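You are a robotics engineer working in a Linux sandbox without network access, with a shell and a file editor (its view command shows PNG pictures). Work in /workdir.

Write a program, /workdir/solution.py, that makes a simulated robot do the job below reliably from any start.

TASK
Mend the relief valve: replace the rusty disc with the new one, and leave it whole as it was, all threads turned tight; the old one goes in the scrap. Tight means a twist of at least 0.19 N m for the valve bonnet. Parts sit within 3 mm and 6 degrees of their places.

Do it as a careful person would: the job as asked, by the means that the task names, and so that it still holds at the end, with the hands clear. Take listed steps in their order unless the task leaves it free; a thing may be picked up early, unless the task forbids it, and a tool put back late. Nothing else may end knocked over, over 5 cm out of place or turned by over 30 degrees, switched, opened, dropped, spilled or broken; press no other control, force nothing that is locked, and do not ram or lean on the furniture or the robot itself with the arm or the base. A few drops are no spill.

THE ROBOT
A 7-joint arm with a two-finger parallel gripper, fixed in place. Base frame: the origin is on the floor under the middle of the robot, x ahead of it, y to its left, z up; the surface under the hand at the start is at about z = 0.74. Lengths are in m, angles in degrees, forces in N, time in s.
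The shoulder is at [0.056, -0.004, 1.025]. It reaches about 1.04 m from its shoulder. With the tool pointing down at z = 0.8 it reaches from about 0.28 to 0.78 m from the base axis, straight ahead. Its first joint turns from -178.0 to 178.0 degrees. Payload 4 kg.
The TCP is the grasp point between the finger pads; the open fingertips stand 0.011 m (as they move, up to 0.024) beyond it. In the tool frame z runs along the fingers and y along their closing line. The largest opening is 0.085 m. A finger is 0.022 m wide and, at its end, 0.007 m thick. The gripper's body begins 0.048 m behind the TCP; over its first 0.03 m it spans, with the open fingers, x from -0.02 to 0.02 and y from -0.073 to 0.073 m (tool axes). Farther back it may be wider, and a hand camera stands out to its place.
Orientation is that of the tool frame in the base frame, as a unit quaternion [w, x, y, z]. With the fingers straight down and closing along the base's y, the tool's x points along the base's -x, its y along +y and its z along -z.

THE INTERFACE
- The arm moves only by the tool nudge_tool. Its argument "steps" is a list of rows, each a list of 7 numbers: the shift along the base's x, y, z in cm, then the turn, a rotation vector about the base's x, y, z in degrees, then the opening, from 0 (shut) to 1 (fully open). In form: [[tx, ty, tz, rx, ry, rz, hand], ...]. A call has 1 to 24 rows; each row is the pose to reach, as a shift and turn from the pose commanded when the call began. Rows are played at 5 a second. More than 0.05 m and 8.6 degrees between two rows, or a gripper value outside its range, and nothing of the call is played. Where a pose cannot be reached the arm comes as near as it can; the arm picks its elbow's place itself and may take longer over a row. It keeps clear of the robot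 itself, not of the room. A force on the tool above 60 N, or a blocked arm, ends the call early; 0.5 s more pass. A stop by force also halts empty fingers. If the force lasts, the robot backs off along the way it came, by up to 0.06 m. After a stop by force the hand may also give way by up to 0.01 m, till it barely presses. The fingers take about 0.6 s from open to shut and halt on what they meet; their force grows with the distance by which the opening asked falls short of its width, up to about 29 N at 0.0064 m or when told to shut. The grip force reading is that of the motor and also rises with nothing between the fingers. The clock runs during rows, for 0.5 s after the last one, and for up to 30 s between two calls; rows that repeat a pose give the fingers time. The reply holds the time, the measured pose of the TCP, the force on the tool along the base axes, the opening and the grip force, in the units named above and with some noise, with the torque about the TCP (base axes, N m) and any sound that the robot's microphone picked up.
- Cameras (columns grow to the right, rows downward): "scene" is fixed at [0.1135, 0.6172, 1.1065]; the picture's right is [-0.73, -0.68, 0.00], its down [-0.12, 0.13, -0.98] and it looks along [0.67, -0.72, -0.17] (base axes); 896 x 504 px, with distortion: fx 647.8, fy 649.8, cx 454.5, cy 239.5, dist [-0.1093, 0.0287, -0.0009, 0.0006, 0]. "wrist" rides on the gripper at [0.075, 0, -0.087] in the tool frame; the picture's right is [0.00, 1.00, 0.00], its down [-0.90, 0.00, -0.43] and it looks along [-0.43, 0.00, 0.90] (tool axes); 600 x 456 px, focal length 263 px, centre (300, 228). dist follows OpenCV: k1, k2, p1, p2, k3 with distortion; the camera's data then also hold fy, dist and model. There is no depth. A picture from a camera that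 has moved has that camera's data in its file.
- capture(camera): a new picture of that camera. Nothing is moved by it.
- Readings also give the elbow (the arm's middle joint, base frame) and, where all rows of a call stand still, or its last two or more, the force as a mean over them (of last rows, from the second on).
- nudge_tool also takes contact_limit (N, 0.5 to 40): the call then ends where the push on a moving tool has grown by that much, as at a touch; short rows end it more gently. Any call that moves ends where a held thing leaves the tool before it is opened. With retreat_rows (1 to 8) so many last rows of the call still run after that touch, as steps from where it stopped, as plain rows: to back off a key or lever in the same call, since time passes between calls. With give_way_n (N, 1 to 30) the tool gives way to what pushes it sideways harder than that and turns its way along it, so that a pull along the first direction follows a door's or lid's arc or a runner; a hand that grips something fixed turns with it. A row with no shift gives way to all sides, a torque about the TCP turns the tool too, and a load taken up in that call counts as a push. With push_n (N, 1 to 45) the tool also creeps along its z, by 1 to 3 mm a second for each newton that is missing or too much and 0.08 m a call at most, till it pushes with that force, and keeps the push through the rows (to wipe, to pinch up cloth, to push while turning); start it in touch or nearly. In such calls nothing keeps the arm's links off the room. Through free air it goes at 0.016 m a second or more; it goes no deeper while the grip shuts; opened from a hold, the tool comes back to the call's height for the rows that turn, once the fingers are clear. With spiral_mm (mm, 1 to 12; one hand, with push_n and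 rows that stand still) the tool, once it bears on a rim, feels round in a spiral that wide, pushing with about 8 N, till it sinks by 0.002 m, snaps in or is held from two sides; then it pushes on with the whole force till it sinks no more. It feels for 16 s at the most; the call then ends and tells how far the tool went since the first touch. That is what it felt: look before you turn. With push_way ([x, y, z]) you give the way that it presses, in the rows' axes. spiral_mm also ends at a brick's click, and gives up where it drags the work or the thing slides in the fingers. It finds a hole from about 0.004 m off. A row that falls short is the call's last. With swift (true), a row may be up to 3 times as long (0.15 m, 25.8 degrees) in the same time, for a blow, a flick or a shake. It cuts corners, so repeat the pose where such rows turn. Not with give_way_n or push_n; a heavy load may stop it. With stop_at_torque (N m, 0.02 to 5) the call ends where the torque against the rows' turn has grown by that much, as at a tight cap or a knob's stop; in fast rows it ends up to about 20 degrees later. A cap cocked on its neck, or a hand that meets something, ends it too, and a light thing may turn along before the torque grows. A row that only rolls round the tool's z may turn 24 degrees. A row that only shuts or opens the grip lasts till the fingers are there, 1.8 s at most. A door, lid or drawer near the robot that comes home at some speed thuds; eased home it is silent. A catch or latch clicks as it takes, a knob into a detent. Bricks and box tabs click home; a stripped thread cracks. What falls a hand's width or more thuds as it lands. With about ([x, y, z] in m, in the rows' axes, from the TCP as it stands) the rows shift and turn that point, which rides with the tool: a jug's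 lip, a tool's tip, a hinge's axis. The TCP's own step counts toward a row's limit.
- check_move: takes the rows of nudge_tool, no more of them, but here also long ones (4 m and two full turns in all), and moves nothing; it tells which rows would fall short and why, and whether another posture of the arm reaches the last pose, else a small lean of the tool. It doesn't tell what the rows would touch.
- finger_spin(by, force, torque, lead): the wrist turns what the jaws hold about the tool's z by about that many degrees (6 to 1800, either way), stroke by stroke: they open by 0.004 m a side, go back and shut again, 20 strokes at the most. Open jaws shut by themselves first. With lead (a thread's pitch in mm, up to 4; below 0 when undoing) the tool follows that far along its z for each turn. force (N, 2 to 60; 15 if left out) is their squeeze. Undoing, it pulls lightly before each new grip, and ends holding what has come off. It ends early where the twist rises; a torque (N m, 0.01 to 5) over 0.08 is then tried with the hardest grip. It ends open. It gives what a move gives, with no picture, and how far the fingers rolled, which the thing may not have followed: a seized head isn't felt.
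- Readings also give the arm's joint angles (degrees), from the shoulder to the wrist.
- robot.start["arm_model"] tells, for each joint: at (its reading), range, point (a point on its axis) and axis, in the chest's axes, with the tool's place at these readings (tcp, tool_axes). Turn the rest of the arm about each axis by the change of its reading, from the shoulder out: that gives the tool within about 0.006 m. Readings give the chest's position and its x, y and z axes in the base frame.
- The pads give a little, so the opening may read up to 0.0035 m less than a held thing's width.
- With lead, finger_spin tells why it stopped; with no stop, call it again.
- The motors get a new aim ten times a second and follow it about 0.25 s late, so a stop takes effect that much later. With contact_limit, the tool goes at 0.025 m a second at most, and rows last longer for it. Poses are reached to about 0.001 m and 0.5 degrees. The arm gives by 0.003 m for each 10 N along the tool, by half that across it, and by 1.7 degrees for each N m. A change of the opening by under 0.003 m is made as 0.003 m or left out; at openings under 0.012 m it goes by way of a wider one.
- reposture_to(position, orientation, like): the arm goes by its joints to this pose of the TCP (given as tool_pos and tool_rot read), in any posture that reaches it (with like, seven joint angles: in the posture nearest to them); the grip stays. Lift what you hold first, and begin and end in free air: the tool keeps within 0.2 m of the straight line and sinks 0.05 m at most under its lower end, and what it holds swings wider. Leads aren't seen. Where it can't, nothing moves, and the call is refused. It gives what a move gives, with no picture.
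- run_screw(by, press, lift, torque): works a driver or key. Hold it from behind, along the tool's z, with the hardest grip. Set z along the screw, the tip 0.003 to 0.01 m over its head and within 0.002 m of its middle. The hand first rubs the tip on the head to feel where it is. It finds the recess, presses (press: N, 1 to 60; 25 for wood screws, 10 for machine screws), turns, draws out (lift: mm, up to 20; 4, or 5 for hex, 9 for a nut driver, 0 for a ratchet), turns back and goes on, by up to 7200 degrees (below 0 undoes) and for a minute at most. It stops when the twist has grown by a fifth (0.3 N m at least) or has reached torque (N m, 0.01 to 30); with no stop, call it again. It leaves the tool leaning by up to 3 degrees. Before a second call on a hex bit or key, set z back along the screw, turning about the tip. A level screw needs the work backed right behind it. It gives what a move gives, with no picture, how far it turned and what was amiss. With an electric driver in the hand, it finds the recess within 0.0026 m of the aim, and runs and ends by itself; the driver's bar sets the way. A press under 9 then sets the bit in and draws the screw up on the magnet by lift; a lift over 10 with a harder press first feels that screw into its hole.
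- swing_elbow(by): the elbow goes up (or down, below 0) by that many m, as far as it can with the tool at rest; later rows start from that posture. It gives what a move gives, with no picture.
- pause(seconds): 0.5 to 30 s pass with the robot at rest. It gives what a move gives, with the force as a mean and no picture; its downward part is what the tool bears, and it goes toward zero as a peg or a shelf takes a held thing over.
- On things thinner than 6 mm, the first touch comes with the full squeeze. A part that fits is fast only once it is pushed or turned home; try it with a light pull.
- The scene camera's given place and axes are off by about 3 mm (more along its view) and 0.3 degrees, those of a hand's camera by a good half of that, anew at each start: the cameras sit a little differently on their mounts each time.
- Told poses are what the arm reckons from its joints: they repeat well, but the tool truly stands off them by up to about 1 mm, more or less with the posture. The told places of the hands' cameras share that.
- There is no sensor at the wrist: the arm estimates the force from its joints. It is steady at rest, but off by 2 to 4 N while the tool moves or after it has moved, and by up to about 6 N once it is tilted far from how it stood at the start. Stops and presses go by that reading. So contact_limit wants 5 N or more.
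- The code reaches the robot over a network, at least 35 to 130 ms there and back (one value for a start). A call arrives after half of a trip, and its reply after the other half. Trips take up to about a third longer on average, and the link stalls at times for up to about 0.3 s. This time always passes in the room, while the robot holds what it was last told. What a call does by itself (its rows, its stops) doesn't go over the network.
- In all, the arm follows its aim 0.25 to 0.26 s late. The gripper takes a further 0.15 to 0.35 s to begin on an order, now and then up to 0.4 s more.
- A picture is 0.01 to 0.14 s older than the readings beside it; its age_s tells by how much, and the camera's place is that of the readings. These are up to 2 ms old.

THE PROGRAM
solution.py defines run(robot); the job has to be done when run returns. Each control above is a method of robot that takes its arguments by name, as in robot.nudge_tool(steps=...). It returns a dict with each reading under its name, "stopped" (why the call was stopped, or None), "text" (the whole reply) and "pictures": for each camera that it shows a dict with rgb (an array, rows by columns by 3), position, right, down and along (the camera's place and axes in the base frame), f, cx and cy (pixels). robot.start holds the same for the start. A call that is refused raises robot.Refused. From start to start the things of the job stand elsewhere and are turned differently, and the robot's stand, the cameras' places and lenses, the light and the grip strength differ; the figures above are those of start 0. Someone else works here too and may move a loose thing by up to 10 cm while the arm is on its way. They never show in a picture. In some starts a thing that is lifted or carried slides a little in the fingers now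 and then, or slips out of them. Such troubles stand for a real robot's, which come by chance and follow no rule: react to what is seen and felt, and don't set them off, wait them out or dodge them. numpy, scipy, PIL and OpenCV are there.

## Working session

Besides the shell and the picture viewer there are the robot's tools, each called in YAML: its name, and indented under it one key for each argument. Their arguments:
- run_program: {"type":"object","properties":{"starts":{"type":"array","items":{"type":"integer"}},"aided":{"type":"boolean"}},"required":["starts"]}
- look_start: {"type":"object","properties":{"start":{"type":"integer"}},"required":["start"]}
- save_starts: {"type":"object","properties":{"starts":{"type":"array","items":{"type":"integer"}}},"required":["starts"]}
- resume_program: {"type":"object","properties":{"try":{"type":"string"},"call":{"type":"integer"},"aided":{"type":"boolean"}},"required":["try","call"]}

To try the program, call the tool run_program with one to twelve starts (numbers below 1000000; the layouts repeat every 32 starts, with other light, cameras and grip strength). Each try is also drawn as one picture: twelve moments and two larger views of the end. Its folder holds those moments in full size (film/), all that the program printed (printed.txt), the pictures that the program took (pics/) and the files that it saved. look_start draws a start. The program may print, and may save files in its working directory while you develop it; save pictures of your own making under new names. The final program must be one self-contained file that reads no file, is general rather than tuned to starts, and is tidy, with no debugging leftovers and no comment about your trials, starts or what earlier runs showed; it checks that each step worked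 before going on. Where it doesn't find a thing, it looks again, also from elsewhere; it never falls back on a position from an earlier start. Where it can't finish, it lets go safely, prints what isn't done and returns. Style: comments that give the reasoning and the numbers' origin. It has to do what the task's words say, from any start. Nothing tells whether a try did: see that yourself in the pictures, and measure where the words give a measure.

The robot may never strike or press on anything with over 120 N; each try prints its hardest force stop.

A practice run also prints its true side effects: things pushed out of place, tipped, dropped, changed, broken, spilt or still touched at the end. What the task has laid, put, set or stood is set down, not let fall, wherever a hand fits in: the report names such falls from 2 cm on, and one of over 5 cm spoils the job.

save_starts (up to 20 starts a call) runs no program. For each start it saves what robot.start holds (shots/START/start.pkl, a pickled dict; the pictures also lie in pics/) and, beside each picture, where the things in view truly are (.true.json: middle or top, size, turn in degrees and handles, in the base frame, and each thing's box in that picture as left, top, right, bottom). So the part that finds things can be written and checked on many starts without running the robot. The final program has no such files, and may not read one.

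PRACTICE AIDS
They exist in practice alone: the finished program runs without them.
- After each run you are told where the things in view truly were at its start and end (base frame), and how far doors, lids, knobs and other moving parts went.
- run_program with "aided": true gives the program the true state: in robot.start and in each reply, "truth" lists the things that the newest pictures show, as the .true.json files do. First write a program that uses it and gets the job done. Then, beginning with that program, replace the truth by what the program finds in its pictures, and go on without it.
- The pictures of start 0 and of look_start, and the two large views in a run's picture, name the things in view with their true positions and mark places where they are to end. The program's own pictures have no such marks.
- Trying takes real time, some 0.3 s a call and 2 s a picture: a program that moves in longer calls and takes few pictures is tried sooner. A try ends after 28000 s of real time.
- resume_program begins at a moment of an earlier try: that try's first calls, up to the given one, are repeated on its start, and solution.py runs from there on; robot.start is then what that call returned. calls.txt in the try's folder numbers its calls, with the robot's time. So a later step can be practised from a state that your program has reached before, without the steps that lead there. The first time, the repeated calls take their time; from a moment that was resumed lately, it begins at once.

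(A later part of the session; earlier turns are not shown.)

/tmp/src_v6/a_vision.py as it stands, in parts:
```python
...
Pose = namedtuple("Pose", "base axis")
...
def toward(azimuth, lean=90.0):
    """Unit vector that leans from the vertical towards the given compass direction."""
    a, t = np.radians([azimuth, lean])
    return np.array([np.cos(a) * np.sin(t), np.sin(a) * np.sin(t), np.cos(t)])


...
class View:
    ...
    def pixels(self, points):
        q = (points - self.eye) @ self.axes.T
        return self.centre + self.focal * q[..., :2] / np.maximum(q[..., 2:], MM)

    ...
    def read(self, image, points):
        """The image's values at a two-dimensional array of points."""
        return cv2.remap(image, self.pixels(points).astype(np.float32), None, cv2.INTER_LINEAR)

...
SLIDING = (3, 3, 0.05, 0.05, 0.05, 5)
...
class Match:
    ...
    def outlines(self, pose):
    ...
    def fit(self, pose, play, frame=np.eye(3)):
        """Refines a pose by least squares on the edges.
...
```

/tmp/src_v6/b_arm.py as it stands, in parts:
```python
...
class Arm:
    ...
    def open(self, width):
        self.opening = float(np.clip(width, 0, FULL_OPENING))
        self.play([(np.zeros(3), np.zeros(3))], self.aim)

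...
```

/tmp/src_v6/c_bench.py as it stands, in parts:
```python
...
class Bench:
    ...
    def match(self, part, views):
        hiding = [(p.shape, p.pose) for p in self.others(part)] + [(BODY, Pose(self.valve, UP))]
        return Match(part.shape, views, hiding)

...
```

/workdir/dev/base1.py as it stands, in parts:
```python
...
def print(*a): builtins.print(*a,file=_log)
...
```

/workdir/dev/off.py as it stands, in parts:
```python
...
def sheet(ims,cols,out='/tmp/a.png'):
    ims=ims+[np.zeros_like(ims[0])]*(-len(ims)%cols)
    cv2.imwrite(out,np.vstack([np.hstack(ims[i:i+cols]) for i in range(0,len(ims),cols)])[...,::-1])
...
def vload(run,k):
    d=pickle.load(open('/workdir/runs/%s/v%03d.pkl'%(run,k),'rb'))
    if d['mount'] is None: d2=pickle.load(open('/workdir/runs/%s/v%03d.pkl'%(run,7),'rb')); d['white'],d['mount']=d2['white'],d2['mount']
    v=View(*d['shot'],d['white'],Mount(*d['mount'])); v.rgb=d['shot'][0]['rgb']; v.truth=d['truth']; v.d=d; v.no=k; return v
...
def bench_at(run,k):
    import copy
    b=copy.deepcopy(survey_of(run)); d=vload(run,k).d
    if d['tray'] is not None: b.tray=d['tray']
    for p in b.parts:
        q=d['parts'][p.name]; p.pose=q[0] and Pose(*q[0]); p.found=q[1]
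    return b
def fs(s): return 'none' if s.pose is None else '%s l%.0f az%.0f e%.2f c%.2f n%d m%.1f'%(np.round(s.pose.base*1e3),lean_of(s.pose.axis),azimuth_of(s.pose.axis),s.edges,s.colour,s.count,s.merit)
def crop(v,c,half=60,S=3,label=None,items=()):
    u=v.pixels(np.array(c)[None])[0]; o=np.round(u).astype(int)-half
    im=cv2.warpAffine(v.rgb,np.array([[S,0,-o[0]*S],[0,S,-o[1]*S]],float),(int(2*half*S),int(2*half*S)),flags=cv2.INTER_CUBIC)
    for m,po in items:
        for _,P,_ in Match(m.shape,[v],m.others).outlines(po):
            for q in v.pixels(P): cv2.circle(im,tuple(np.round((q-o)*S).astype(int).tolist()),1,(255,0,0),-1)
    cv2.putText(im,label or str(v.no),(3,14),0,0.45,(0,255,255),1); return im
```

```bash
cd /workdir && cat src/a_vision.py
```

```text
"""Mend the relief valve: swap its rusty disc for the new one.

The valve is a stack on the disc's stem (guide, lower spring plate, spring, upper spring plate)
under a screwed bonnet. The program unscrews the bonnet, stands each part on a free spot of the
table, puts the rusty disc in the scrap tray, builds the stack up again on the new disc and
screws the bonnet tight.

Everything is found with the wrist camera, by laying the outlines of the parts over its
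pictures. Each transfer is a loop of "look where the part is, do the next right thing with it",
so a part that was moved, has slid or has fallen is dealt with by the same code.

Lengths are in m and angles in degrees; tables of dimensions are in mm.
"""
from collections import namedtuple
from contextlib import suppress
from copy import copy
from itertools import islice, product

import cv2
import numpy as np
from scipy import ndimage
from scipy.spatial.transform import Rotation

MM = 0.001
UP = np.array([0.0, 0.0, 1.0])
STILL = np.zeros((1, 3))  # a list of shifts that holds only the zero shift
TABLE = 0.740  # height of the work surface, from the robot's description

# Every part is round, so a point and a direction say all about how it lies.
Pose = namedtuple("Pose", "base axis")


def unit(v):
    return v / np.linalg.norm(v)


def length(v):
    return float(np.linalg.norm(v))


def toward(azimuth, lean=90.0):
    """Unit vector that leans from the vertical towards the given compass direction."""
    a, t = np.radians([azimuth, lean])
    return np.array([np.cos(a) * np.sin(t), np.sin(a) * np.sin(t), np.cos(t)])


def azimuth_of(v):
    return float(np.degrees(np.arctan2(v[1], v[0])))


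def lean_of(axis):
    return float(np.degrees(np.arccos(np.clip(axis[2], -1, 1))))


def wrap(angle):
    return (angle + 180.0) % 360.0 - 180.0


def frame_of(axis):
    """Some rotation matrix whose third column is the axis."""
    side = unit(np.cross(axis, [1, 0, 0] if abs(axis[0]) < 0.9 else [0, 1, 0]))
    return np.column_stack([side, np.cross(axis, side), axis])


def ring(radius, height, count):
    a = np.linspace(0, 2 * np.pi, count, endpoint=False)
    return np.column_stack([radius * np.cos(a), radius * np.sin(a), np.full(count, height)])


def lattice(reach, step):
    """All shifts within +-reach (x, y, z, in mm) in the given steps, in m."""
    ticks = [np.arange(-(r // step), r // step + 0.5) * step * MM for r in reach]
    return np.stack(np.meshgrid(*ticks), -1).reshape(-1, 3)


def fingertip(width):
    """How far the fingertips stand beyond the TCP at an opening.

    The fingers swing on 57 mm links; that gives the stated 11 mm open and 24 mm shut.
    """
    swing = np.arcsin((width / 2 - 0.006) / 0.057)
    return 0.0243 - 0.057 * (1 - np.cos(swing))


# --------------------------------------------------------------------------------------------
# Pictures
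# --------------------------------------------------------------------------------------------

# The wrist camera's nominal place, and its right, down and along axes, in the tool frame.
Mount = namedtuple("Mount", "place axes")
NOMINAL_MOUNT = Mount(np.array([0.075, 0.0, -0.088]),
                      np.array([[0.0, 1.0, 0.0], toward(180, 115.46), toward(180, 25.46)]))

# Hue range, least and most saturation, least and most brightness of each material, after the
# picture has been divided by the colour of the grey table. The ranges lie wide around what
# the materials measure: brass 32-42 deg, paint 136, rust 12-17, tray 2, base plate 216.
COLOURS = {
    "brass": (22, 65, 0.25, 1.0, 0.2, 9.0),
    "green": (100, 170, 0.22, 1.0, 0.1, 9.0),
    "patina": (20, 190, 0.08, 0.6, 0.08, 2.0),
    "rust": (2, 24, 0.3, 1.0, 0.08, 1.6),
    "red": (-20, 10, 0.45, 1.0, 0.2, 9.0),
    "blue": (195, 240, 0.15, 1.0, 0.2, 9.0),
    "steel": (-20, 340, 0.0, 0.2, 0.3, 9.0),
    "white": (-20, 340, 0.0, 0.2, 1.15, 9.0),
    "dull": (-20, 340, 0.0, 0.2, 0.0, 0.8),
    "table": (-20, 340, 0.0, 0.055, 0.45, 1.5),
    "paper": (20, 80, 0.055, 0.22, 1.05, 9.0),
}


def table_colour(pictures):
    """The colour that most of the pictures show above the fingers, which is the table's."""
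    pixels = np.vstack([cv2.blur(p[:260], (5, 5))[::4, ::4].reshape(-1, 3) for p in pictures])
    pixels = pixels + 1.0
    colour = np.median(pixels, axis=0)
    for _ in range(3):
        ratio = pixels / colour
        tint = np.abs(ratio / ratio.mean(1, keepdims=True) - 1).max(1)
        colour = np.median(pixels[tint <= max(0.04, np.quantile(tint, 0.2))], axis=0)
    return colour


class View:
    """One wrist picture with the pose and opening of the hand that took it."""

    def __init__(self, picture, tcp, tool, width, white, mount):
        self.tcp, self.tool, self.width = tcp, tool, width
        self.place(mount)
        self.focal = picture["f"]
        self.centre = np.array([picture["cx"], picture["cy"]]) - 0.5
        self.size = np.array(picture["rgb"].shape[1::-1])
        image = (picture["rgb"] / white).astype(np.float32)
        self.hsv = cv2.cvtColor(cv2.GaussianBlur(image, (0, 0), 1.5), cv2.COLOR_RGB2HSV)
        self.glare = cv2.blur(picture["rgb"], (3, 3)).min(2) > 235
        # Edges are taken from brightness and two colour differences together, because brass
        # and grey steel can be just as bright as the table.
        r, g, b = image.transpose(2, 0, 1)
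        self.take_edges(np.dstack([(r + g + b) / 3, 0.8 * (r - b), g - (r + b) / 2]))
        # An edge counts half when it is 2.5 times as steep as this picture's grain.
        self.faint = 2.5 * float(np.median(np.linalg.norm(self.gx[:260], axis=2))) + 0.008

    def take_edges(self, channels):
        channels = cv2.GaussianBlur(channels, (0, 0), 0.7)
        self.gx = cv2.Sobel(channels, -1, 1, 0, scale=1 / 8)
        self.gy = cv2.Sobel(channels, -1, 0, 1, scale=1 / 8)
        self.maps = {}

    def silhouette(self, name):
        """The same view with no other edges than those around a material. Gaps of up to 15 px
        are closed, which is 5 mm at the fingers."""
        if (name, "silhouette") not in self.maps:
            disk = cv2.getStructuringElement(cv2.MORPH_ELLIPSE, (17, 17))
            mask = cv2.morphologyEx(self.colour(name), cv2.MORPH_CLOSE, disk)
            view = self.maps[name, "silhouette"] = copy(self)
            view.take_edges(cv2.GaussianBlur(np.dstack([mask] * 3), (0, 0), 1))
            view.maps[name] = mask
        return self.maps[name, "silhouette"]

    def place(self, mount):
        self.eye = self.tcp + self.tool @ mount.place
        self.axes = mount.axes @ self.tool.T

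    def pixels(self, points):
        q = (points - self.eye) @ self.axes.T
        return self.centre + self.focal * q[..., :2] / np.maximum(q[..., 2:], MM)

    def on_level(self, pixels, height):
        """Where the rays through the pixels meet a level plane."""
        flat = (np.asarray(pixels, float) - self.centre) / self.focal
        ray = np.concatenate([flat, np.ones_like(flat[..., :1])], -1) @ self.axes
        return self.eye + ray * (height - self.eye[2]) / np.minimum(ray[..., 2:], -0.05)

    def sees(self, points):
        """Which points are in the picture and not behind the hand."""
        uv = self.pixels(points)
        # The palm fills the picture from row 392 down.
        seen = (uv > 3).all(1) & (uv < [self.size[0] - 4, 392]).all(1)
        local, eye = (points - self.tcp) @ self.tool, (self.eye - self.tcp) @ self.tool
        # Follow each line of sight through four slices of the 22 mm wide fingers, which
        # thicken from the tip and end in the wide knuckles 30 mm farther back.
        for x in (0.012, 0.004, -0.004, -0.012):
            t = (x - local[:, 0]) / (eye[0] - local[:, 0] + 1e-9)
            cut = local + t[:, None] * (eye - local)
            back = fingertip(self.width) + 0.5 * MM - cut[:, 2]
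            out = np.abs(cut[:, 1]) - self.width / 2 + 0.5 * MM
            thickness = np.where(back > 0.03, 1.0, 0.010 + 0.3 * back)
            seen &= ~((t > 0) & (t < 1) & (back > 0) & (out > 0) & (out < thickness))
        return seen

    def colour(self, name):
        """1 where the picture has the material's colour, else 0."""
        if name not in self.maps:
            h0, h1, s0, s1, v0, v1 = COLOURS[name]
            h, s, v = self.hsv.transpose(2, 0, 1)
            h = np.where(h > 340, h - 360, h)
            mask = (h >= h0) & (h <= h1) & (s >= s0) & (s <= s1) & (v >= v0) & (v <= v1)
            if name in ("brass", "paper"):
                mask |= self.glare
            self.maps[name] = mask.astype(np.float32)
        return self.maps[name]

    def lines(self, blur):
        """Edge directions as (cos 2a, sin 2a), so that a line's two sides count alike."""
        if blur not in self.maps:
            xx, yy, xy = ((a * b).sum(2) for a, b in
                          ((self.gx, self.gx), (self.gy, self.gy), (self.gx, self.gy)))
            power = xx + yy
            crest = power / (cv2.dilate(power, np.ones((3, 3))) + 1e-9)
            field = np.dstack([xx - yy, 2 * xy]) * (crest / (power + self.faint ** 2))[..., None]
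            # Blurring lets a coarse search feel an edge from farther off; the factor makes up
            # for what it takes from the height of a crest about 0.9 px wide.
            self.maps[blur] = cv2.GaussianBlur(field, (0, 0), blur) * np.hypot(1, blur / 0.9)
        return self.maps[blur]

    def read(self, image, points):
        """The image's values at a two-dimensional array of points."""
        return cv2.remap(image, self.pixels(points).astype(np.float32), None, cv2.INTER_LINEAR)

    def normals(self, points, tangents):
        along = self.pixels(points + 0.1 * MM * tangents) - self.pixels(points)
        along /= np.linalg.norm(along, axis=1, keepdims=True) + 1e-12
        return along[:, ::-1] * [1, -1]

    def agreement(self, points, tangents, shifts, blur):
        """For each shift of an outline, the summed agreement of the picture's edges with it."""
        nx, ny = self.normals(points, tangents).T
        twice = np.column_stack([nx * nx - ny * ny, 2 * nx * ny])
        return np.einsum("snk,nk->s", self.read(self.lines(blur), points + shifts[:, None]), twice)

    def misfit(self, points, tangents, reach):
        """Looks across an outline for the nearest edge, up to reach pixels away.

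        Gives for each point the edge's offset in pixels, a weight from 0 to 1, and how the
        offset changes when the point moves.
        """
        normal = self.normals(points, tangents)
        steps = np.arange(-reach - 0.5, reach + 0.51, 0.5)
        slope = 0
        for aside in (-1, 0, 1):
            start = self.pixels(points) + aside * normal[:, ::-1] * [-1, 1]
            at = (start[:, None] + steps[:, None] * normal[:, None]).astype(np.float32)
            slope = (slope + cv2.remap(self.gx, at, None, cv2.INTER_CUBIC) * normal[:, None, :1]
                     + cv2.remap(self.gy, at, None, cv2.INTER_CUBIC) * normal[:, None, 1:])
        slope = np.linalg.norm(slope, axis=2) / 3
        inner = slope[:, 1:-1]
        crest = (inner >= slope[:, :-2]) & (inner > slope[:, 2:])
        nearness = np.exp(-0.5 * (steps[1:-1] / (0.6 * reach)) ** 2)
        row, best = np.arange(len(points)), np.argmax(crest * np.sqrt(inner) * nearness, axis=1)
        a, b, c = (slope[row, best + k] for k in range(3))
        offset = steps[best + 1] + 0.25 * np.clip((a - c) / np.minimum(a - 2 * b + c, -1e-9), -1, 1)
        weight = crest[row, best] * b ** 2 / (b ** 2 + self.faint ** 2)
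        weight = weight / (1 + (offset / (0.45 * reach)) ** 2) ** 2
        q = (points - self.eye) @ self.axes.T
        change = np.column_stack([normal, -(normal * q[:, :2]).sum(1) / q[:, 2]])
        return offset, weight, (change * self.focal / q[:, 2:]) @ self.axes


# Sharp edges of the open hand that the camera always sees, measured on the gripper (tool frame,
# mm, mirrored in y): the pad's far side, its end, and three edges of the palm's plate.
HAND_EDGES = [((-10.62, 42.5, 6.0), (-10.7, 42.5, -24.0), 16),
              ((7.0, 42.5, 10.32), (-6.0, 42.5, 10.39), 8),
              ((8.91, 9.0, -48.0), (8.91, 14.8, -48.0), 8),
              ((8.45, 7.0, -48.0), (5.87, 1.5, -48.0), 8),
              ((8.2, 15.81, -48.0), (5.0, 16.59, -48.0), 3)]


def calibrate(views):
    """Finds how the camera sits on the hand from where it sees the open fingers.

    Its stated place is off by some 2 mm, and a spring plate has only 0.55 mm play on the stem.
    """
    points, tangents = [], []
    for start, end, count in HAND_EDGES:
        for mirror in ([MM, MM, MM], [MM, -MM, MM]):
            points.append(np.linspace(start, end, count) * mirror)
            tangents.append(np.tile(unit(points[-1][-1] - points[-1][0]), (count, 1)))
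    points, tangents = np.vstack(points), np.vstack(tangents)
    spread = np.array([2 * MM] * 3 + [np.radians(0.3)] * 3)  # the stated errors
    shifts = lattice((6, 6, 6), 0.6)
    score = -0.3 * ((shifts / spread[0]) ** 2).sum(1)
    for view in views:
        view.place(NOMINAL_MOUNT)
        score += view.agreement(view.tcp + points @ view.tool.T, tangents @ view.tool.T,
                                -shifts @ view.tool.T, 0.7) / len(views)
    error = np.concatenate([shifts[np.argmax(score)], np.zeros(3)])

    def mount():
        turn = Rotation.from_rotvec(error[3:]).as_matrix()
        return Mount(NOMINAL_MOUNT.place + error[:3], NOMINAL_MOUNT.axes @ turn.T)

    for reach in (3, 2, 1.5):
        normal, pull = np.diag(spread ** -2), -error / spread ** 2
        for view in views:
            view.place(mount())
            offset, weight, change = view.misfit(view.tcp + points @ view.tool.T,
                                                 tangents @ view.tool.T, reach)
            change = change @ view.tool
            change = -np.hstack([change, np.cross(points - mount().place, change)])
            weighted = change.T * weight / 0.5 ** 2 / len(views)  # edges are good to 0.5 px
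            normal, pull = normal + weighted @ change, pull + weighted @ offset
        error += np.linalg.solve(normal, pull)
    for view in views:
        view.place(mount())
    return mount()


# --------------------------------------------------------------------------------------------
# Shapes, and fitting them to pictures
# --------------------------------------------------------------------------------------------

class Shape:
    """A turned part: tubes (inner radius, outer radius, from, to, material) along its axis,
    and the circles (radius, height) that show as edges."""

    def __init__(self, tubes, rims):
        self.tubes = np.array([t[:4] for t in tubes]) * MM
        self.materials = [t[4] for t in tubes]
        self.rims = np.array(rims) * MM
        self.height = self.tubes[:, 3].max()
        self.radius, self.widest = self.tubes[:, 1].max(), self.tubes[:, 1].argmax()
        self.main_materials = {t[4] for t in tubes if t[1] * MM > 0.85 * self.radius}

    def lowest(self, axis):
        """Height of the part's lowest point over its base point."""
        ends = self.tubes[:, 2:] * axis[2]
        return float((ends.min(1) - self.tubes[:, 1] * np.hypot(*axis[:2])).min())

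    def contains(self, pose, point):
        x, y, z = (point - pose.base) @ frame_of(pose.axis)
        return any(np.hypot(x, y) < outer and low < z < high for _, outer, low, high in self.tubes)

    def hides(self, pose, points, eye, skin=0.7 * MM):
        """Which points are hidden from the eye. The tubes are shrunk by skin for this, so that
        they don't hide their own edges."""
        frame = frame_of(pose.axis)
        start = (points - pose.base) @ frame
        way = (eye - points) @ frame + 1e-9
        nearest = -(start[:, :2] * way[:, :2]).sum(1) / (way[:, :2] ** 2).sum(1)
        hidden = np.zeros(len(points), bool)
        for inner, outer, low, high in self.tubes:
            ends = (np.array([[low + skin], [high - skin]]) - start[:, 2]) / way[:, 2]
            enter, leave = np.maximum(ends.min(0), 0), np.minimum(ends.max(0), 1)
            at = np.stack([enter, leave, np.clip(nearest, enter, leave)])[..., None]
            radii = np.linalg.norm(start[:, :2] + at * way[:, :2], axis=2)
            hidden |= ((leave > enter) & (radii[2] < outer - skin)
                       & (radii[:2].max(0) > inner + skin * (inner > 0)))
        return hidden

    def outline(self, pose, view):
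        """Points and tangents on the rims and the tubes' sides, 2.5 px apart in the picture."""
        frame = frame_of(pose.axis)
        eye = (view.eye - pose.base) @ frame
        step = 2.5 * length(eye - self.height / 2 * UP) / view.focal
        points = [ring(r, z, int(2 * np.pi * r / step) + 1) for r, z in self.rims]
        tangents = [np.cross(UP, p) / r for p, (r, _) in zip(points, self.rims)]
        off_axis = np.hypot(*eye[:2])
        for _, radius, low, high in self.tubes[self.tubes[:, 1] < off_axis / 1.2]:
            heights = np.arange(low + step / 2, high, step)
            graze = np.degrees(np.arccos(radius / off_axis))
            for side in (graze, -graze):
                points.append(radius * toward(azimuth_of(eye) + side) + heights[:, None] * UP)
                tangents.append(np.tile(UP, (len(heights), 1)))
        points, tangents = np.vstack(points), np.vstack(tangents)
        # Stretches that run along the line of sight look short and are thinned out.
        share = (np.linalg.norm(np.cross(tangents, points - eye), axis=1)
                 / np.linalg.norm(points - eye, axis=1))
        keep = np.diff(np.floor(np.cumsum(share)), prepend=0) > 0
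        return pose.base + points[keep] @ frame.T, tangents[keep] @ frame.T

    def surface(self, pose):
        """Points on the end faces and sides of the tubes, with the material of each."""
        points, materials = [], []
        for (inner, outer, low, high), material in zip(self.tubes, self.materials):
            count = int(np.clip(outer / MM, 4, 12))
            rings = [(0.25 * inner + 0.75 * outer, z) for z in (low, high)]
            rings += [(outer - 0.5 * MM, low + f * (high - low)) for f in (0.3, 0.7)]
            points += [ring(r, z, count) for r, z in rings]
            materials += [material] * 4 * count
        return pose.base + np.vstack(points) @ frame_of(pose.axis).T, np.array(materials)


class Sighting(namedtuple("Sighting", "pose edges colour count")):
    """How well a pose agrees with the pictures: the mean agreement of the edges along count
    outline points (about 0.7 for a part, 0 for clutter) and the share of the right colour."""

    @property
    def merit(self):
        # A longer outline agrees by chance less often.
        return (self.edges - 0.2) * np.sqrt(self.count) * self.colour

    def passes(self, least):
        return self.edges > least and self.colour > 0.45 and self.count >= 30

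    @property
    def good(self):
        return self.passes(0.33)


NOTHING = Sighting(None, 0.0, 0.0, 0)

# How much play a fit has (see Match.fit). One view can't tell distance well, so a part that
# rests on something known is only let slide on it, and one on the valve's axis only rise.
SLIDING = (3, 3, 0.05, 0.05, 0.05, 5)
RISING = (0.5, 0.5, 3, 0.05, 0.05, 5)
FREE = (4, 4, 4, 8, 8, 8)


class Match:
    """Holds a shape against some views; others are (shape, pose) pairs that may hide it."""

    def __init__(self, shape, views, others=()):
        self.shape, self.views, self.others = shape, views, list(others)

    def visible(self, view, pose, points):
        seen = view.sees(points) & ~self.shape.hides(pose, points, view.eye)
        sight = unit(pose.base - view.eye)
        for shape, where in self.others:
            aside = length(np.cross(where.base - view.eye, sight))
            if aside < shape.height + shape.radius + self.shape.height + self.shape.radius:
                # A neighbour's edges mustn't pass for the part's, so it is taken as thicker.
                stacked = length((where.base - pose.base)[:2]) < 0.012
                seen &= ~shape.hides(where, points, view.eye, 0.7 * MM if stacked else -2.5 * MM)
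        return seen

    def outlines(self, pose):
        for view in self.views:
            # From the side any coil of the spring could pass for its end, so there only its
            # silhouette counts: the points that don't have the spring behind them.
            coils = self.shape is SPRING and abs(unit(view.eye - pose.base) @ pose.axis) < 0.7
            points, tangents = (SPRING_HULL if coils else self.shape).outline(pose, view)
            seen = self.visible(view, pose, points)
            if coils:
                seen &= ~SPRING_HULL.hides(pose, points, 2 * points - view.eye)
                seen &= ~SPRING_HULL.hides(pose, points, view.eye)
                view = view.silhouette("green")
            if seen.sum() >= 8:
                yield view, points[seen], tangents[seen]

    def scan(self, pose, shifts=STILL, blur=0.7):
        """The best sighting among the shifted copies of a pose."""
        edges, colour, count, spots = np.zeros(len(shifts)), np.zeros(len(shifts)), 0, 0
        surface, materials = self.shape.surface(pose)
        for view, points, tangents in self.outlines(pose):
            edges += view.agreement(points, tangents, shifts, blur)
            count += len(points)
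            seen = self.visible(view, pose, surface)
            spots += seen.sum()
            for material in set(materials[seen]):
                at = surface[seen & (materials == material)] + shifts[:, None]
                colour += view.read(view.colour(material), at).sum(1)
        if not spots:
            return NOTHING
        best = np.argmax(edges * colour)
        return Sighting(Pose(pose.base + shifts[best], pose.axis),
                        edges[best] / count, colour[best] / spots, count)

    def share(self, pose, material):
        """How much of the shape's visible surface has a material's colour."""
        points = self.shape.surface(pose)[0]
        colours = [v.read(v.colour(material), points[None])[0, self.visible(v, pose, points)]
                   for v in self.views]
        return float(np.concatenate(colours + [[0]]).mean())

    def solid(self, pose):
        """False if edges of the other things are seen where the shape would hide them. Such
        edges agree by 0.15 at most when they are hidden, and by 0.4 or more when they aren't."""
        total, count = 0.0, 20  # a few points prove nothing
        for shape, where in self.others:
            rest = [other for other in self.others if other[1] is not where]
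            for view, points, tangents in Match(shape, self.views, rest).outlines(where):
                hidden = self.shape.hides(pose, points, view.eye)
                if hidden.any():
                    total += view.agreement(points[hidden], tangents[hidden], STILL, 0.7)[0]
                    count += hidden.sum()
        return total / count < 0.3

    def fit(self, pose, play, frame=np.eye(3)):
        """Refines a pose by least squares on the edges.

        play holds how far the middle of the part may be off along the frame's axes (mm) and
        how far it may be turned about them (degrees).
        """
        if pose is None:
            return NOTHING
        spread = np.concatenate([np.multiply(play[:3], MM), np.radians(play[3:])])
        half = self.shape.height / 2
        first, error = Pose(pose.base + half * pose.axis, pose.axis), np.zeros(6)
        for reach in (3, 2.5, 2, 1.5, 1.5):
            normal, pull = np.diag(spread ** -2), -error / spread ** 2
            for view, points, tangents in self.outlines(pose):
                offset, weight, change = view.misfit(points, tangents, reach)
                turn = np.cross(points - pose.base - half * pose.axis, change)
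                change = np.hstack([change @ frame, turn @ frame])
                normal = normal + (change.T * weight) @ change
                pull = pull + (change.T * weight) @ offset
            error += np.linalg.solve(normal, pull)
            axis = Rotation.from_rotvec(frame @ error[3:]).apply(first.axis)
            pose = Pose(first.base + frame @ error[:3] - half * axis, axis)
        return self.scan(pose)


# The dimensions are measured on the parts. Each shape stands as it does in the valve.
LOWER_PLATE = Shape([(4, 15.8, 0, 9.5, "steel"), (4, 9, 9.5, 14, "steel")],
                    [(16, 0.7), (16, 9.1), (9.1, 10), (9, 13.7), (3.8, 13.7), (4.2, 0)])
UPPER_PLATE = Shape([(4, 9, 0, 4.5, "steel"), (4, 15.8, 4.5, 14, "steel")],
                    [(16, 13.3), (16, 4.9), (9.1, 4), (9, 0.3), (3.8, 0.3), (4.2, 14)])
GUIDE = Shape([(5.8, 19, 0, 7, "brass"), (5.8, 22.3, 7, 16.4, "brass"),
               (5.8, 10, 16.4, 26, "brass")],
              [(19, 0.3), (5.8, 0.3), (22.2, 7.5), (22.6, 16.2), (10.1, 17.1), (9.4, 26),
               (5.8, 25.3)])
SPRING = Shape([(10, 14.1, 0, 37, "green")], [(14.2, 2.5), (9.8, 0.5), (14, 36.6), (9.8, 36.7)])
SPRING_HULL = Shape([(0, 14.1, 0, 37, "green")], [(14.1, 0.5), (14.1, 36.5)])
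NEW_DISC, RUSTY_DISC = (
    Shape([(0, 13, 0, 3, seal), (0, 14.6, 3, 8, foot), (0, 5.5, 8, 44.5, stem),
           (0, 3.45, 44.5, 102.5, stem)],
          [(13, 0), (14.7, 7.5), (5.6, 8.3), (5.6, 44.2), (3.5, 102.2)])
    for seal, foot, stem in (("white", "brass", "steel"), ("patina", "patina", "rust")))
BONNET = Shape([(0, 28, 0, 12, "brass"), (0, 26.9, 12, 21, "brass"), (0, 24, 21, 31, "brass"),
                (0, 21.5, 31, 92.4, "brass"), (0, 18, 92.4, 96.8, "brass"),
                (0, 9, 96.8, 102, "steel"), (0, 4, 102, 119, "steel")],
               [(23.5, 0), (28.5, 0), (26.9, 12), (21.5, 92.4), (18.1, 96.8)])
BODY = Shape([(15, 24, 8, 40, "brass"), (19.6, 27.8, 40, 57, "brass"),
              (19.6, 23.2, 57, 67.5, "brass")], [(28.1, 57.2), (23.3, 67.7), (19.6, 66.8)])
BONNET_TIGHT = TABLE + 0.0585  # height of the bonnet's lower end when it is screwed down
PITCH = 1.5 * MM  # of its thread, which is three turns long
```

```bash
cd /workdir && cat dev/lg.sh; cat dev/vs.py; ls; ls tries 2>/dev/null | tail -12; dev/lg.sh 021_start50 1700 1790 220 | head -120
```

```text
#!/bin/bash
# lg.sh run from to : compact log between two clock times
awk -v a=$2 -v b=$3 '$1+0>=a && $1+0<=b' /workdir/runs/$1/log.txt | grep -v "nudge 2  " | grep -vE "truth (scrap|relief)" | sed -E 's/ J \[[^]]*\]//; s/ Mz [-0-9.]+//; s/ cpu [0-9.]+//; s/ +/ /g; s/the force on the tool changed.*/TOUCH/; s/(left the tool);.*/\1/' | cut -c1-${4:-170}
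# vs.py run k1 k2 ... : sheet of logged views, with the believed hold drawn in
exec(open('/workdir/dev/off.py').read())
run=sys.argv[1]; ims=[]; B={p.name:p for p in Bench().parts}
for k in map(int,sys.argv[2:]):
    v=vload(run,k); im=v.rgb.copy(); h=v.d['hold']
    if h:
        po=Pose(v.tcp+v.tool@h[1][0],v.tool@h[1][1])
        for _,P,_ in Match(B[h[0]].shape,[v]).outlines(po):
            for u in v.pixels(P): im[int(round(u[1])),int(round(u[0]))]=(255,0,0)
    cv2.putText(im,str(k),(5,20),0,0.7,(0,255,255),2); ims.append(im)
sheet(ims,min(3,len(ims)))
__pycache__
dev
pics
runs
shots
solution.py
src
start0
1700.0 . nudge 4 [0.6307, 0.1904, 0.786] F [0.8, 0.2, -0.8] w 0.0141
1700.0 > set_aside
1700.0 > lift_clear
1701.6 . nudge 5 [0.6303, 0.1898, 0.8407] F [-0.2, 1.9, 2.4] w 0.0141
1701.6 > check_hold
1702.8 truth spring plate [0.638, 0.189, 0.828] 90
1702.8 view 283 [0.6305 0.1896 0.8402] w 0.0141
1702.8 fit [v283] S(P([0.6384 0.1967 0.828 ] lean 92.0 az -96) e0.51 c1.00 n123 m3.4) moved [ 0.3 -0. 0. ]
1702.8 < check_hold = True
1702.8 < can_visit H([0.6461 0.2888 0.7696] -19 0.0) = True
1702.8 < plan_set_aside = H([0.6461 0.2888 0.7696] -19 0.0)
1702.8 > travel H([0.6461 0.2888 0.8096] -19 0.0)
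1705.4 . nudge 7 [0.6459, 0.2885, 0.8136] F [0.7, 0.8, -0.1] w 0.0141
1706.2 . nudge 1 [0.6463, 0.2886, 0.8089] F [1.6, 1.4, 0.4] w 0.0141
1706.2 > check_hold
1707.3 truth spring plate [0.65, 0.288, 0.796] 90
1707.3 view 284 [0.6463 0.2886 0.8092] w 0.0141
1707.3 fit [v284] S(P([0.6522 0.295 0.7957] lean 92.0 az -109) e0.47 c0.98 n123 m3.0) moved [ 0.2 -0. 0. ]
1707.3 < check_hold = True
1707.3 > set_down H([0.6461 0.2888 0.7696] -19 0.0) 0.7400
1709.6 . nudge 7 G [0.6461, 0.2889, 0.774] F [0.2, 1.4, 2.3] w 0.0141
1711.8 . nudge 21 G [0.6462, 0.2893, 0.7691] F [-0.3, 0.4, 3.4] w 0.0141 stopped in row 8: TOUCH
1713.5 . nudge 17 G [0.6467, 0.2896, 0.7691] F [-0.7, 1.2, 3.7] w 0.0141 stopped in row 5: TOUCH
1714.8 . nudge 1 [0.6461, 0.2887, 0.7693] F [0.3, 1.9, 2.0] w 0.0297
1714.8 < let_go = lower spring plate
1714.8 < set_down = lower spring plate
1714.8 > search lower spring plate
1716.4 . nudge 5 [0.6463, 0.2884, 0.8985] F [0.2, 0.8, 1.7] w 0.0297
1717.9 . nudge 1 [0.6462, 0.2888, 0.8986] F [0.2, 1.7, 2.1] w 0.0847
1717.9 > look_at [0.6506 0.2908 0.74 ] 0.2700 0.0700
1717.9 > travel H([0.6188 0.1972 1.0008] 26 15.0)
1720.3 . nudge 8 [0.6186, 0.1973, 1.0006] F [-0.4, 1.5, 0.6] w 0.0847
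1721.4 truth spring plate [0.653, 0.287, 0.756] 90
1721.4 view 285 [0.6187 0.1974 1.0006] w 0.0847
1721.4 > travel H([0.557 0.3228 1.0008] 26 15.0)
1723.2 . nudge 5 [0.557, 0.3229, 1.0005] F [1.2, -0.2, 1.8] w 0.0847
1724.3 view 286 [0.5571 0.3228 1.0005] w 0.0847
1724.3 < look_at = [v285, v286]
1724.3 candidate S(P([0.6513 0.2863 0.754 ] lean 180.0 az 0) e0.41 c1.00 n117 m2.3)
1724.3 > look_at [0.6513 0.2863 0.7485] 0.1100 0.0500
1724.3 > travel H([0.673 0.2412 0.8585] 26 0.0)
1728.3 . nudge 5 [0.6733, 0.2418, 0.8871] F [1.7, 1.1, 1.5] w 0.0847
1729.3 . nudge 1 [0.6721, 0.2416, 0.8589] F [1.3, 0.9, 0.5] w 0.0847
1730.5 view 287 [0.6724 0.2418 0.8597] w 0.0847
1730.5 > travel H([0.6295 0.3313 0.8585] 26 0.0)
1732.2 . nudge 1 [0.6729, 0.2414, 0.8861] F [2.0, 0.2, 4.2] w 0.0847
1733.7 . nudge 4 [0.6301, 0.3311, 0.8855] F [1.7, 0.9, 3.6] w 0.0847
1734.7 . nudge 1 [0.6286, 0.3314, 0.8582] F [0.0, 1.0, 0.5] w 0.0847
1735.8 view 288 [0.6288 0.3313 0.8583] w 0.0847
1735.8 < look_at = [v287, v288]
1735.8 fit [v287, v288] S(P([0.655 0.2932 0.7558] lean 90.0 az -107) e0.40 c1.00 n175 m2.7) moved [-0.4 0.4 0. ]
1735.8 < identify lower spring plate [v287, v288] P([0.6513 0.2863 0.754 ] lean 180.0 az 0) = P([0.655 0.2932 0.7558] lean 90.0 az -107)
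1735.8 > transfer lower spring plate table
1735.8 < can_visit H([0.6478 0.2698 0.7665] 73 39.0) = True
1735.8 > pick lower spring plate G(yaw 73 tilt 39 pinch [ 8. 0. 20.3] spare 22)
1735.8 > approach lower spring plate G(yaw 73 tilt 39 pinch [ 8. 0. 20.3] spare 22)
1738.7 . nudge 1 [0.6297, 0.331, 0.8582] F [-0.7, 1.2, 1.2] w 0.0539
1738.7 > travel H([0.6478 0.2698 0.8093] 73 39.0)
1742.8 . nudge 11 [0.6478, 0.2693, 0.8959] F [-0.5, 2.9, 3.3] w 0.0539
1744.0 . nudge 3 [0.6483, 0.2693, 0.8095] F [-0.4, 1.4, 2.7] w 0.0539
1745.2 view 289 [0.648 0.2699 0.8096] w 0.0539
1745.2 fit [v289] S(P([0.6518 0.2858 0.7558] lean 90.0 az -108) e0.41 c1.00 n122 m2.3) moved [ 0.4 -0.1 -0. ]
1746.2 . nudge 1 [0.6442, 0.2631, 0.8098] F [1.5, 3.3, 1.9] w 0.0539
1748.4 . nudge 8 G [0.6448, 0.2623, 0.7695] F [-1.1, 4.1, 3.3] w 0.0539
1749.6 view 290 [0.6448 0.2628 0.7699] w 0.0539
1749.6 fit [v290] S(P([0.6526 0.2858 0.7558] lean 90.0 az -109) e0.39 c1.00 n140 m2.2) moved [ 0.2 -0. -0. ]
1751.0 . nudge 3 G [0.6447, 0.2624, 0.7662] F [-0.8, 2.0, 3.4] w 0.0539
1752.2 . nudge 1 [0.6446, 0.2625, 0.7662] F [-0.6, 2.1, 3.4] w 0.0229
1752.2 !! Upset pick the fingers did not close on the lower spring plate
1752.2 > recover the fingers did not close on the lower spring plate
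1753.5 . nudge 1 [0.6446, 0.2625, 0.7662] F [-0.6, 2.0, 3.5] w 0.0348
1756.1 > search lower spring plate
1757.9 . nudge 5 [0.6452, 0.263, 0.8977] F [0.5, 1.5, 1.4] w 0.0348
1759.9 . nudge 1 [0.6454, 0.263, 0.8976] F [0.2, 1.9, 1.4] w 0.0851
1759.9 > look_at [0.6508 0.2806 0.74 ] 0.2700 0.0700
1759.9 > travel H([0.6177 0.1874 1.0008] 25 15.0)
1762.4 . nudge 9 [0.6178, 0.1872, 1.0015] F [-0.3, 0.3, 1.6] w 0.0851
1763.6 truth spring plate [0.653, 0.287, 0.755] 90
1763.6 view 291 [0.6179 0.1872 1.001 ] w 0.0851
1763.6 > travel H([0.5577 0.3138 1.0008] 25 15.0)
1765.4 . nudge 5 [0.5578, 0.3142, 1.0018] F [0.9, 1.1, 0.7] w 0.0851
1766.5 view 292 [0.5579 0.3137 1.0012] w 0.0851
1766.5 < look_at = [v291, v292]
1766.5 candidate S(P([0.6513 0.2863 0.754 ] lean 180.0 az 0) e0.38 c1.00 n118 m1.9)
1766.5 > look_at [0.6513 0.2863 0.7485] 0.1100 0.0500
1766.5 > travel H([0.673 0.2412 0.8585] 26 0.0)
1769.9 . nudge 5 [0.6734, 0.2413, 0.8853] F [0.0, 3.0, 3.1] w 0.0851
1770.9 . nudge 1 [0.6721, 0.241, 0.8583] F [0.6, 0.9, 2.6] w 0.0851
1772.0 view 293 [0.6723 0.2409 0.8585] w 0.0851
1772.0 > travel H([0.6295 0.3313 0.8585] 26 0.0)
1773.0 . nudge 1 [0.6731, 0.2404, 0.8856] F [0.8, 2.2, 1.6] w 0.0847
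1774.5 . nudge 4 [0.6297, 0.3308, 0.8857] F [1.3, 0.3, 2.8] w 0.0851
1775.5 . nudge 1 [0.6295, 0.3315, 0.8587] F [1.6, 0.4, 0.9] w 0.0851
1776.6 view 294 [0.6295 0.3315 0.8586] w 0.0851
1776.6 < look_at = [v293, v294]
1776.6 fit [v293, v294] S(P([0.6552 0.2935 0.7558] lean 90.0 az -107) e0.40 c1.00 n176 m2.7) moved [ 0.3 0.5 -0. ]
1776.6 < identify lower spring plate [v293, v294] P([0.6513 0.2863 0.754 ] lean 180.0 az 0) = P([0.6552 0.2935 0.7558] lean 90.0 az -107)
1776.6 > transfer lower spring plate table
1776.6 < can_visit H([0.6532 0.2868 0.7655] -17 0.0) = True
1776.6 > pick lower spring plate G(yaw -17 tilt 0 pinch [0. 0. 9.7] spare 16)
1776.6 > approach lower spring plate G(yaw -17 tilt 0 pinch [0. 0. 9.7] spare 16)
1780.0 . nudge 1 [0.6295, 0.3314, 0.8586] F [1.7, 0.6, 1.1] w 0.0304
1780.0 > travel H([0.6532 0.2868 0.8102] -17 0.0)
1783.4 . nudge 8 [0.6535, 0.2872, 0.8986] F [-0.3, 1.6, 2.0] w 0.0304
1784.6 . nudge 3 [0.6533, 0.2876, 0.8107] F [0.5, 0.6, 0.4] w 0.0304
1785.7 view 295 [0.653 0.2874 0.8104] w 0.0304
1785.7 fit [v295] S(P([0.6555 0.2939 0.7558] lean 90.0 az -107) e0.41 c1.00 n132 m2.4) moved [-0.9 0.4 -0. ]
1786.8 . nudge 1 [0.653, 0.2873, 0.8103] F [0.2, 0.7, 0.6] w 0.0304
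1789.2 . nudge 9 G [0.653, 0.2869, 0.7678] F [0.4, 1.4, 3.5] w 0.0304
```

```bash
cd /workdir && cat dev/off.py; cat > /tmp/t30.py <<'E'
exec(open('/workdir/dev/off.py').read())
run='021_start50'; ims=[]
for k in (289,290):
    v=vload(run,k); b=bench_at(v); p=b.stack[1]
    for po in (Pose(np.array([0.655,0.2932,0.7558]),toward(-107,90)),Pose(np.array([0.6518,0.2858,0.7558]),toward(-108,90))):
        m=b.match(p,[v]); s=m.fit(po,SLIDING); print(k,fs(s))
        im=cv2.resize(v.rgb,None,fx=4,fy=4,interpolation=cv2.INTER_CUBIC)
        for _,P,_ in m.outlines(s.pose):
            for u in v.pixels(P): cv2.circle(im,(int(u[0]*4+2),int(u[1]*4+2)),1,(255,0,0),-1)
        c=(v.pixels(po.base)*4).astype(int); ims.append(im[max(c[1]-220,0):c[1]+220,max(c[0]-220,0):c[0]+220])
sheet(ims,2)
E
python3 /tmp/t30.py
```

```text
# offline helpers: views of run 008 through the real program's classes
import sys,pickle,functools,glob,re,time,json
sys.path.insert(0,'/workdir/dev')
import vis0
exec(''.join(open('/workdir/src/'+f).read() for f in ('a_vision.py','b_arm.py','c_bench.py','d_job.py')))
np.set_printoptions(precision=2,suppress=True,linewidth=220)
STARTS=vis0.STARTS; caps=vis0.caps
def raw(f):
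    run,name=f.rsplit('/',1); n=int(run.split('start')[1])
    d=pickle.load(open(f,'rb')); w,p=vis0.states(run)[int(name[4:7])-1]; pic=d['pictures']['wrist']
    dp,dR=vis0.err_of(n); A=Rotation.from_matrix([pic['right'],pic['down'],pic['along']]).as_matrix()
    tool=dR.T@A.T@vis0.NOM[1]; tcp=pic['position']-dp-tool@vis0.NOM[0]
    return pic,tcp,tool,w,d.get('truth'),n
@functools.lru_cache(None)
def setup(n):
    R=[raw(f) for f in caps(n,'')[:4]]; white=table_colour([r[0]['rgb'] for r in R])
    vs=[View(*r[:4],white,NOMINAL_MOUNT) for r in R]
    return white,calibrate(vs)
def load(f):
    r=raw(f); v=View(*r[:4],*setup(r[5])); v.rgb=r[0]['rgb']; v.truth=r[4]; v.name=f.split('/')[-1][4:-10]; v.n=r[5]; return v
def draw(v,items,S=3,half=70,label='',others=()):
    uvs=[v.pixels(P) for sh,po in items for _,P,_ in Match(sh,[v],others).outlines(po)]
    allu=np.vstack(uvs) if uvs else np.zeros((0,2))
    c=np.round((allu.min(0)+allu.max(0))/2).astype(int) if len(allu) else np.array([300,228]); o=c-half
    im=cv2.warpAffine(v.rgb,np.array([[S,0,-o[0]*S],[0,S,-o[1]*S]],float),(int(2*half*S),int(2*half*S)),flags=cv2.INTER_CUBIC)
    for u in allu: cv2.circle(im,tuple(np.round((u-o)*S).astype(int).tolist()),1,(255,0,0),-1)
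    cv2.putText(im,label,(3,14),0,0.45,(0,255,255),1); return im
def sheet(ims,cols,out='/tmp/a.png'):
    ims=ims+[np.zeros_like(ims[0])]*(-len(ims)%cols)
    cv2.imwrite(out,np.vstack([np.hstack(ims[i:i+cols]) for i in range(0,len(ims),cols)])[...,::-1])
SH=dict(upper=UPPER_PLATE,lower=LOWER_PLATE,guide=GUIDE,spring=SPRING,new=NEW_DISC,old=RUSTY_DISC,bonnet=BONNET)
TN=dict(upper='spring plate',lower='spring plate',guide='spindle guide',spring='valve spring',new='new disc',old='rusty disc',bonnet='valve bonnet')
SEAT=dict(upper=0.870,spring=0.837,lower=0.828,guide=0.800,old=0.784,new=0.784,bonnet=0.802)
def trueV(n):
    for f in caps(n,'')[:5]:
        for k in raw(f)[4]:
            if k['name']=='valve bonnet': return np.array(k['centre'][:2])
def vload(run,k):
    d=pickle.load(open('/workdir/runs/%s/v%03d.pkl'%(run,k),'rb'))
    if d['mount'] is None: d2=pickle.load(open('/workdir/runs/%s/v%03d.pkl'%(run,7),'rb')); d['white'],d['mount']=d2['white'],d2['mount']
    v=View(*d['shot'],d['white'],Mount(*d['mount'])); v.rgb=d['shot'][0]['rgb']; v.truth=d['truth']; v.d=d; v.no=k; return v
@functools.lru_cache(None)
def survey_of(run):
    vs=[vload(run,k) for k in range(1,5)]; b=Bench(); d=vload(run,12).d; b.valve,b.tray=d['valve'],d['tray']; b.map_table(vs); return b
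def bench_at(run,k):
    import copy
    b=copy.deepcopy(survey_of(run)); d=vload(run,k).d
    if d['tray'] is not None: b.tray=d['tray']
    for p in b.parts:
        q=d['parts'][p.name]; p.pose=q[0] and Pose(*q[0]); p.found=q[1]
    return b
def fs(s): return 'none' if s.pose is None else '%s l%.0f az%.0f e%.2f c%.2f n%d m%.1f'%(np.round(s.pose.base*1e3),lean_of(s.pose.axis),azimuth_of(s.pose.axis),s.edges,s.colour,s.count,s.merit)
def crop(v,c,half=60,S=3,label=None,items=()):
    u=v.pixels(np.array(c)[None])[0]; o=np.round(u).astype(int)-half
    im=cv2.warpAffine(v.rgb,np.array([[S,0,-o[0]*S],[0,S,-o[1]*S]],float),(int(2*half*S),int(2*half*S)),flags=cv2.INTER_CUBIC)
    for m,po in items:
        for _,P,_ in Match(m.shape,[v],m.others).outlines(po):
            for q in v.pixels(P): cv2.circle(im,tuple(np.round((q-o)*S).astype(int).tolist()),1,(255,0,0),-1)
    cv2.putText(im,label or str(v.no),(3,14),0,0.45,(0,255,255),1); return imTraceback (most recent call last):
  File "/tmp/t30.py", line 4, in <module>
    v=vload(run,k); b=bench_at(v); p=b.stack[1]
                      ~~~~~~~~^^^
TypeError: bench_at() missing 1 required positional argument: 'k'
```

```bash
cd /workdir && cat > /tmp/t30.py <<'E'
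exec(open('/workdir/dev/off.py').read())
run='021_start50'; ims=[]
for k in (289,290):
    v=vload(run,k); b=bench_at(run,k); p=b.stack[1]
    for po in (Pose(np.array([0.655,0.2932,0.7558]),toward(-107,90)),Pose(np.array([0.6518,0.2858,0.7558]),toward(-108,90))):
        m=b.match(p,[v]); s=m.fit(po,SLIDING); print(k,fs(s))
        ims.append(crop(v,[0.653,0.287,0.756],55,4,items=[(m,s.pose)]))
    ims.append(crop(v,[0.653,0.287,0.756],55,4))
sheet(ims,3)
E
python3 /tmp/t30.py
```

```text
289 [655. 293. 756.] l90 az-109 e0.36 c1.00 n110 m1.6
289 [652. 286. 756.] l90 az-108 e0.41 c1.00 n122 m2.4
290 [655. 294. 756.] l90 az-108 e0.40 c1.00 n143 m2.4
290 [652. 286. 756.] l90 az-109 e0.39 c1.00 n141 m2.2
```

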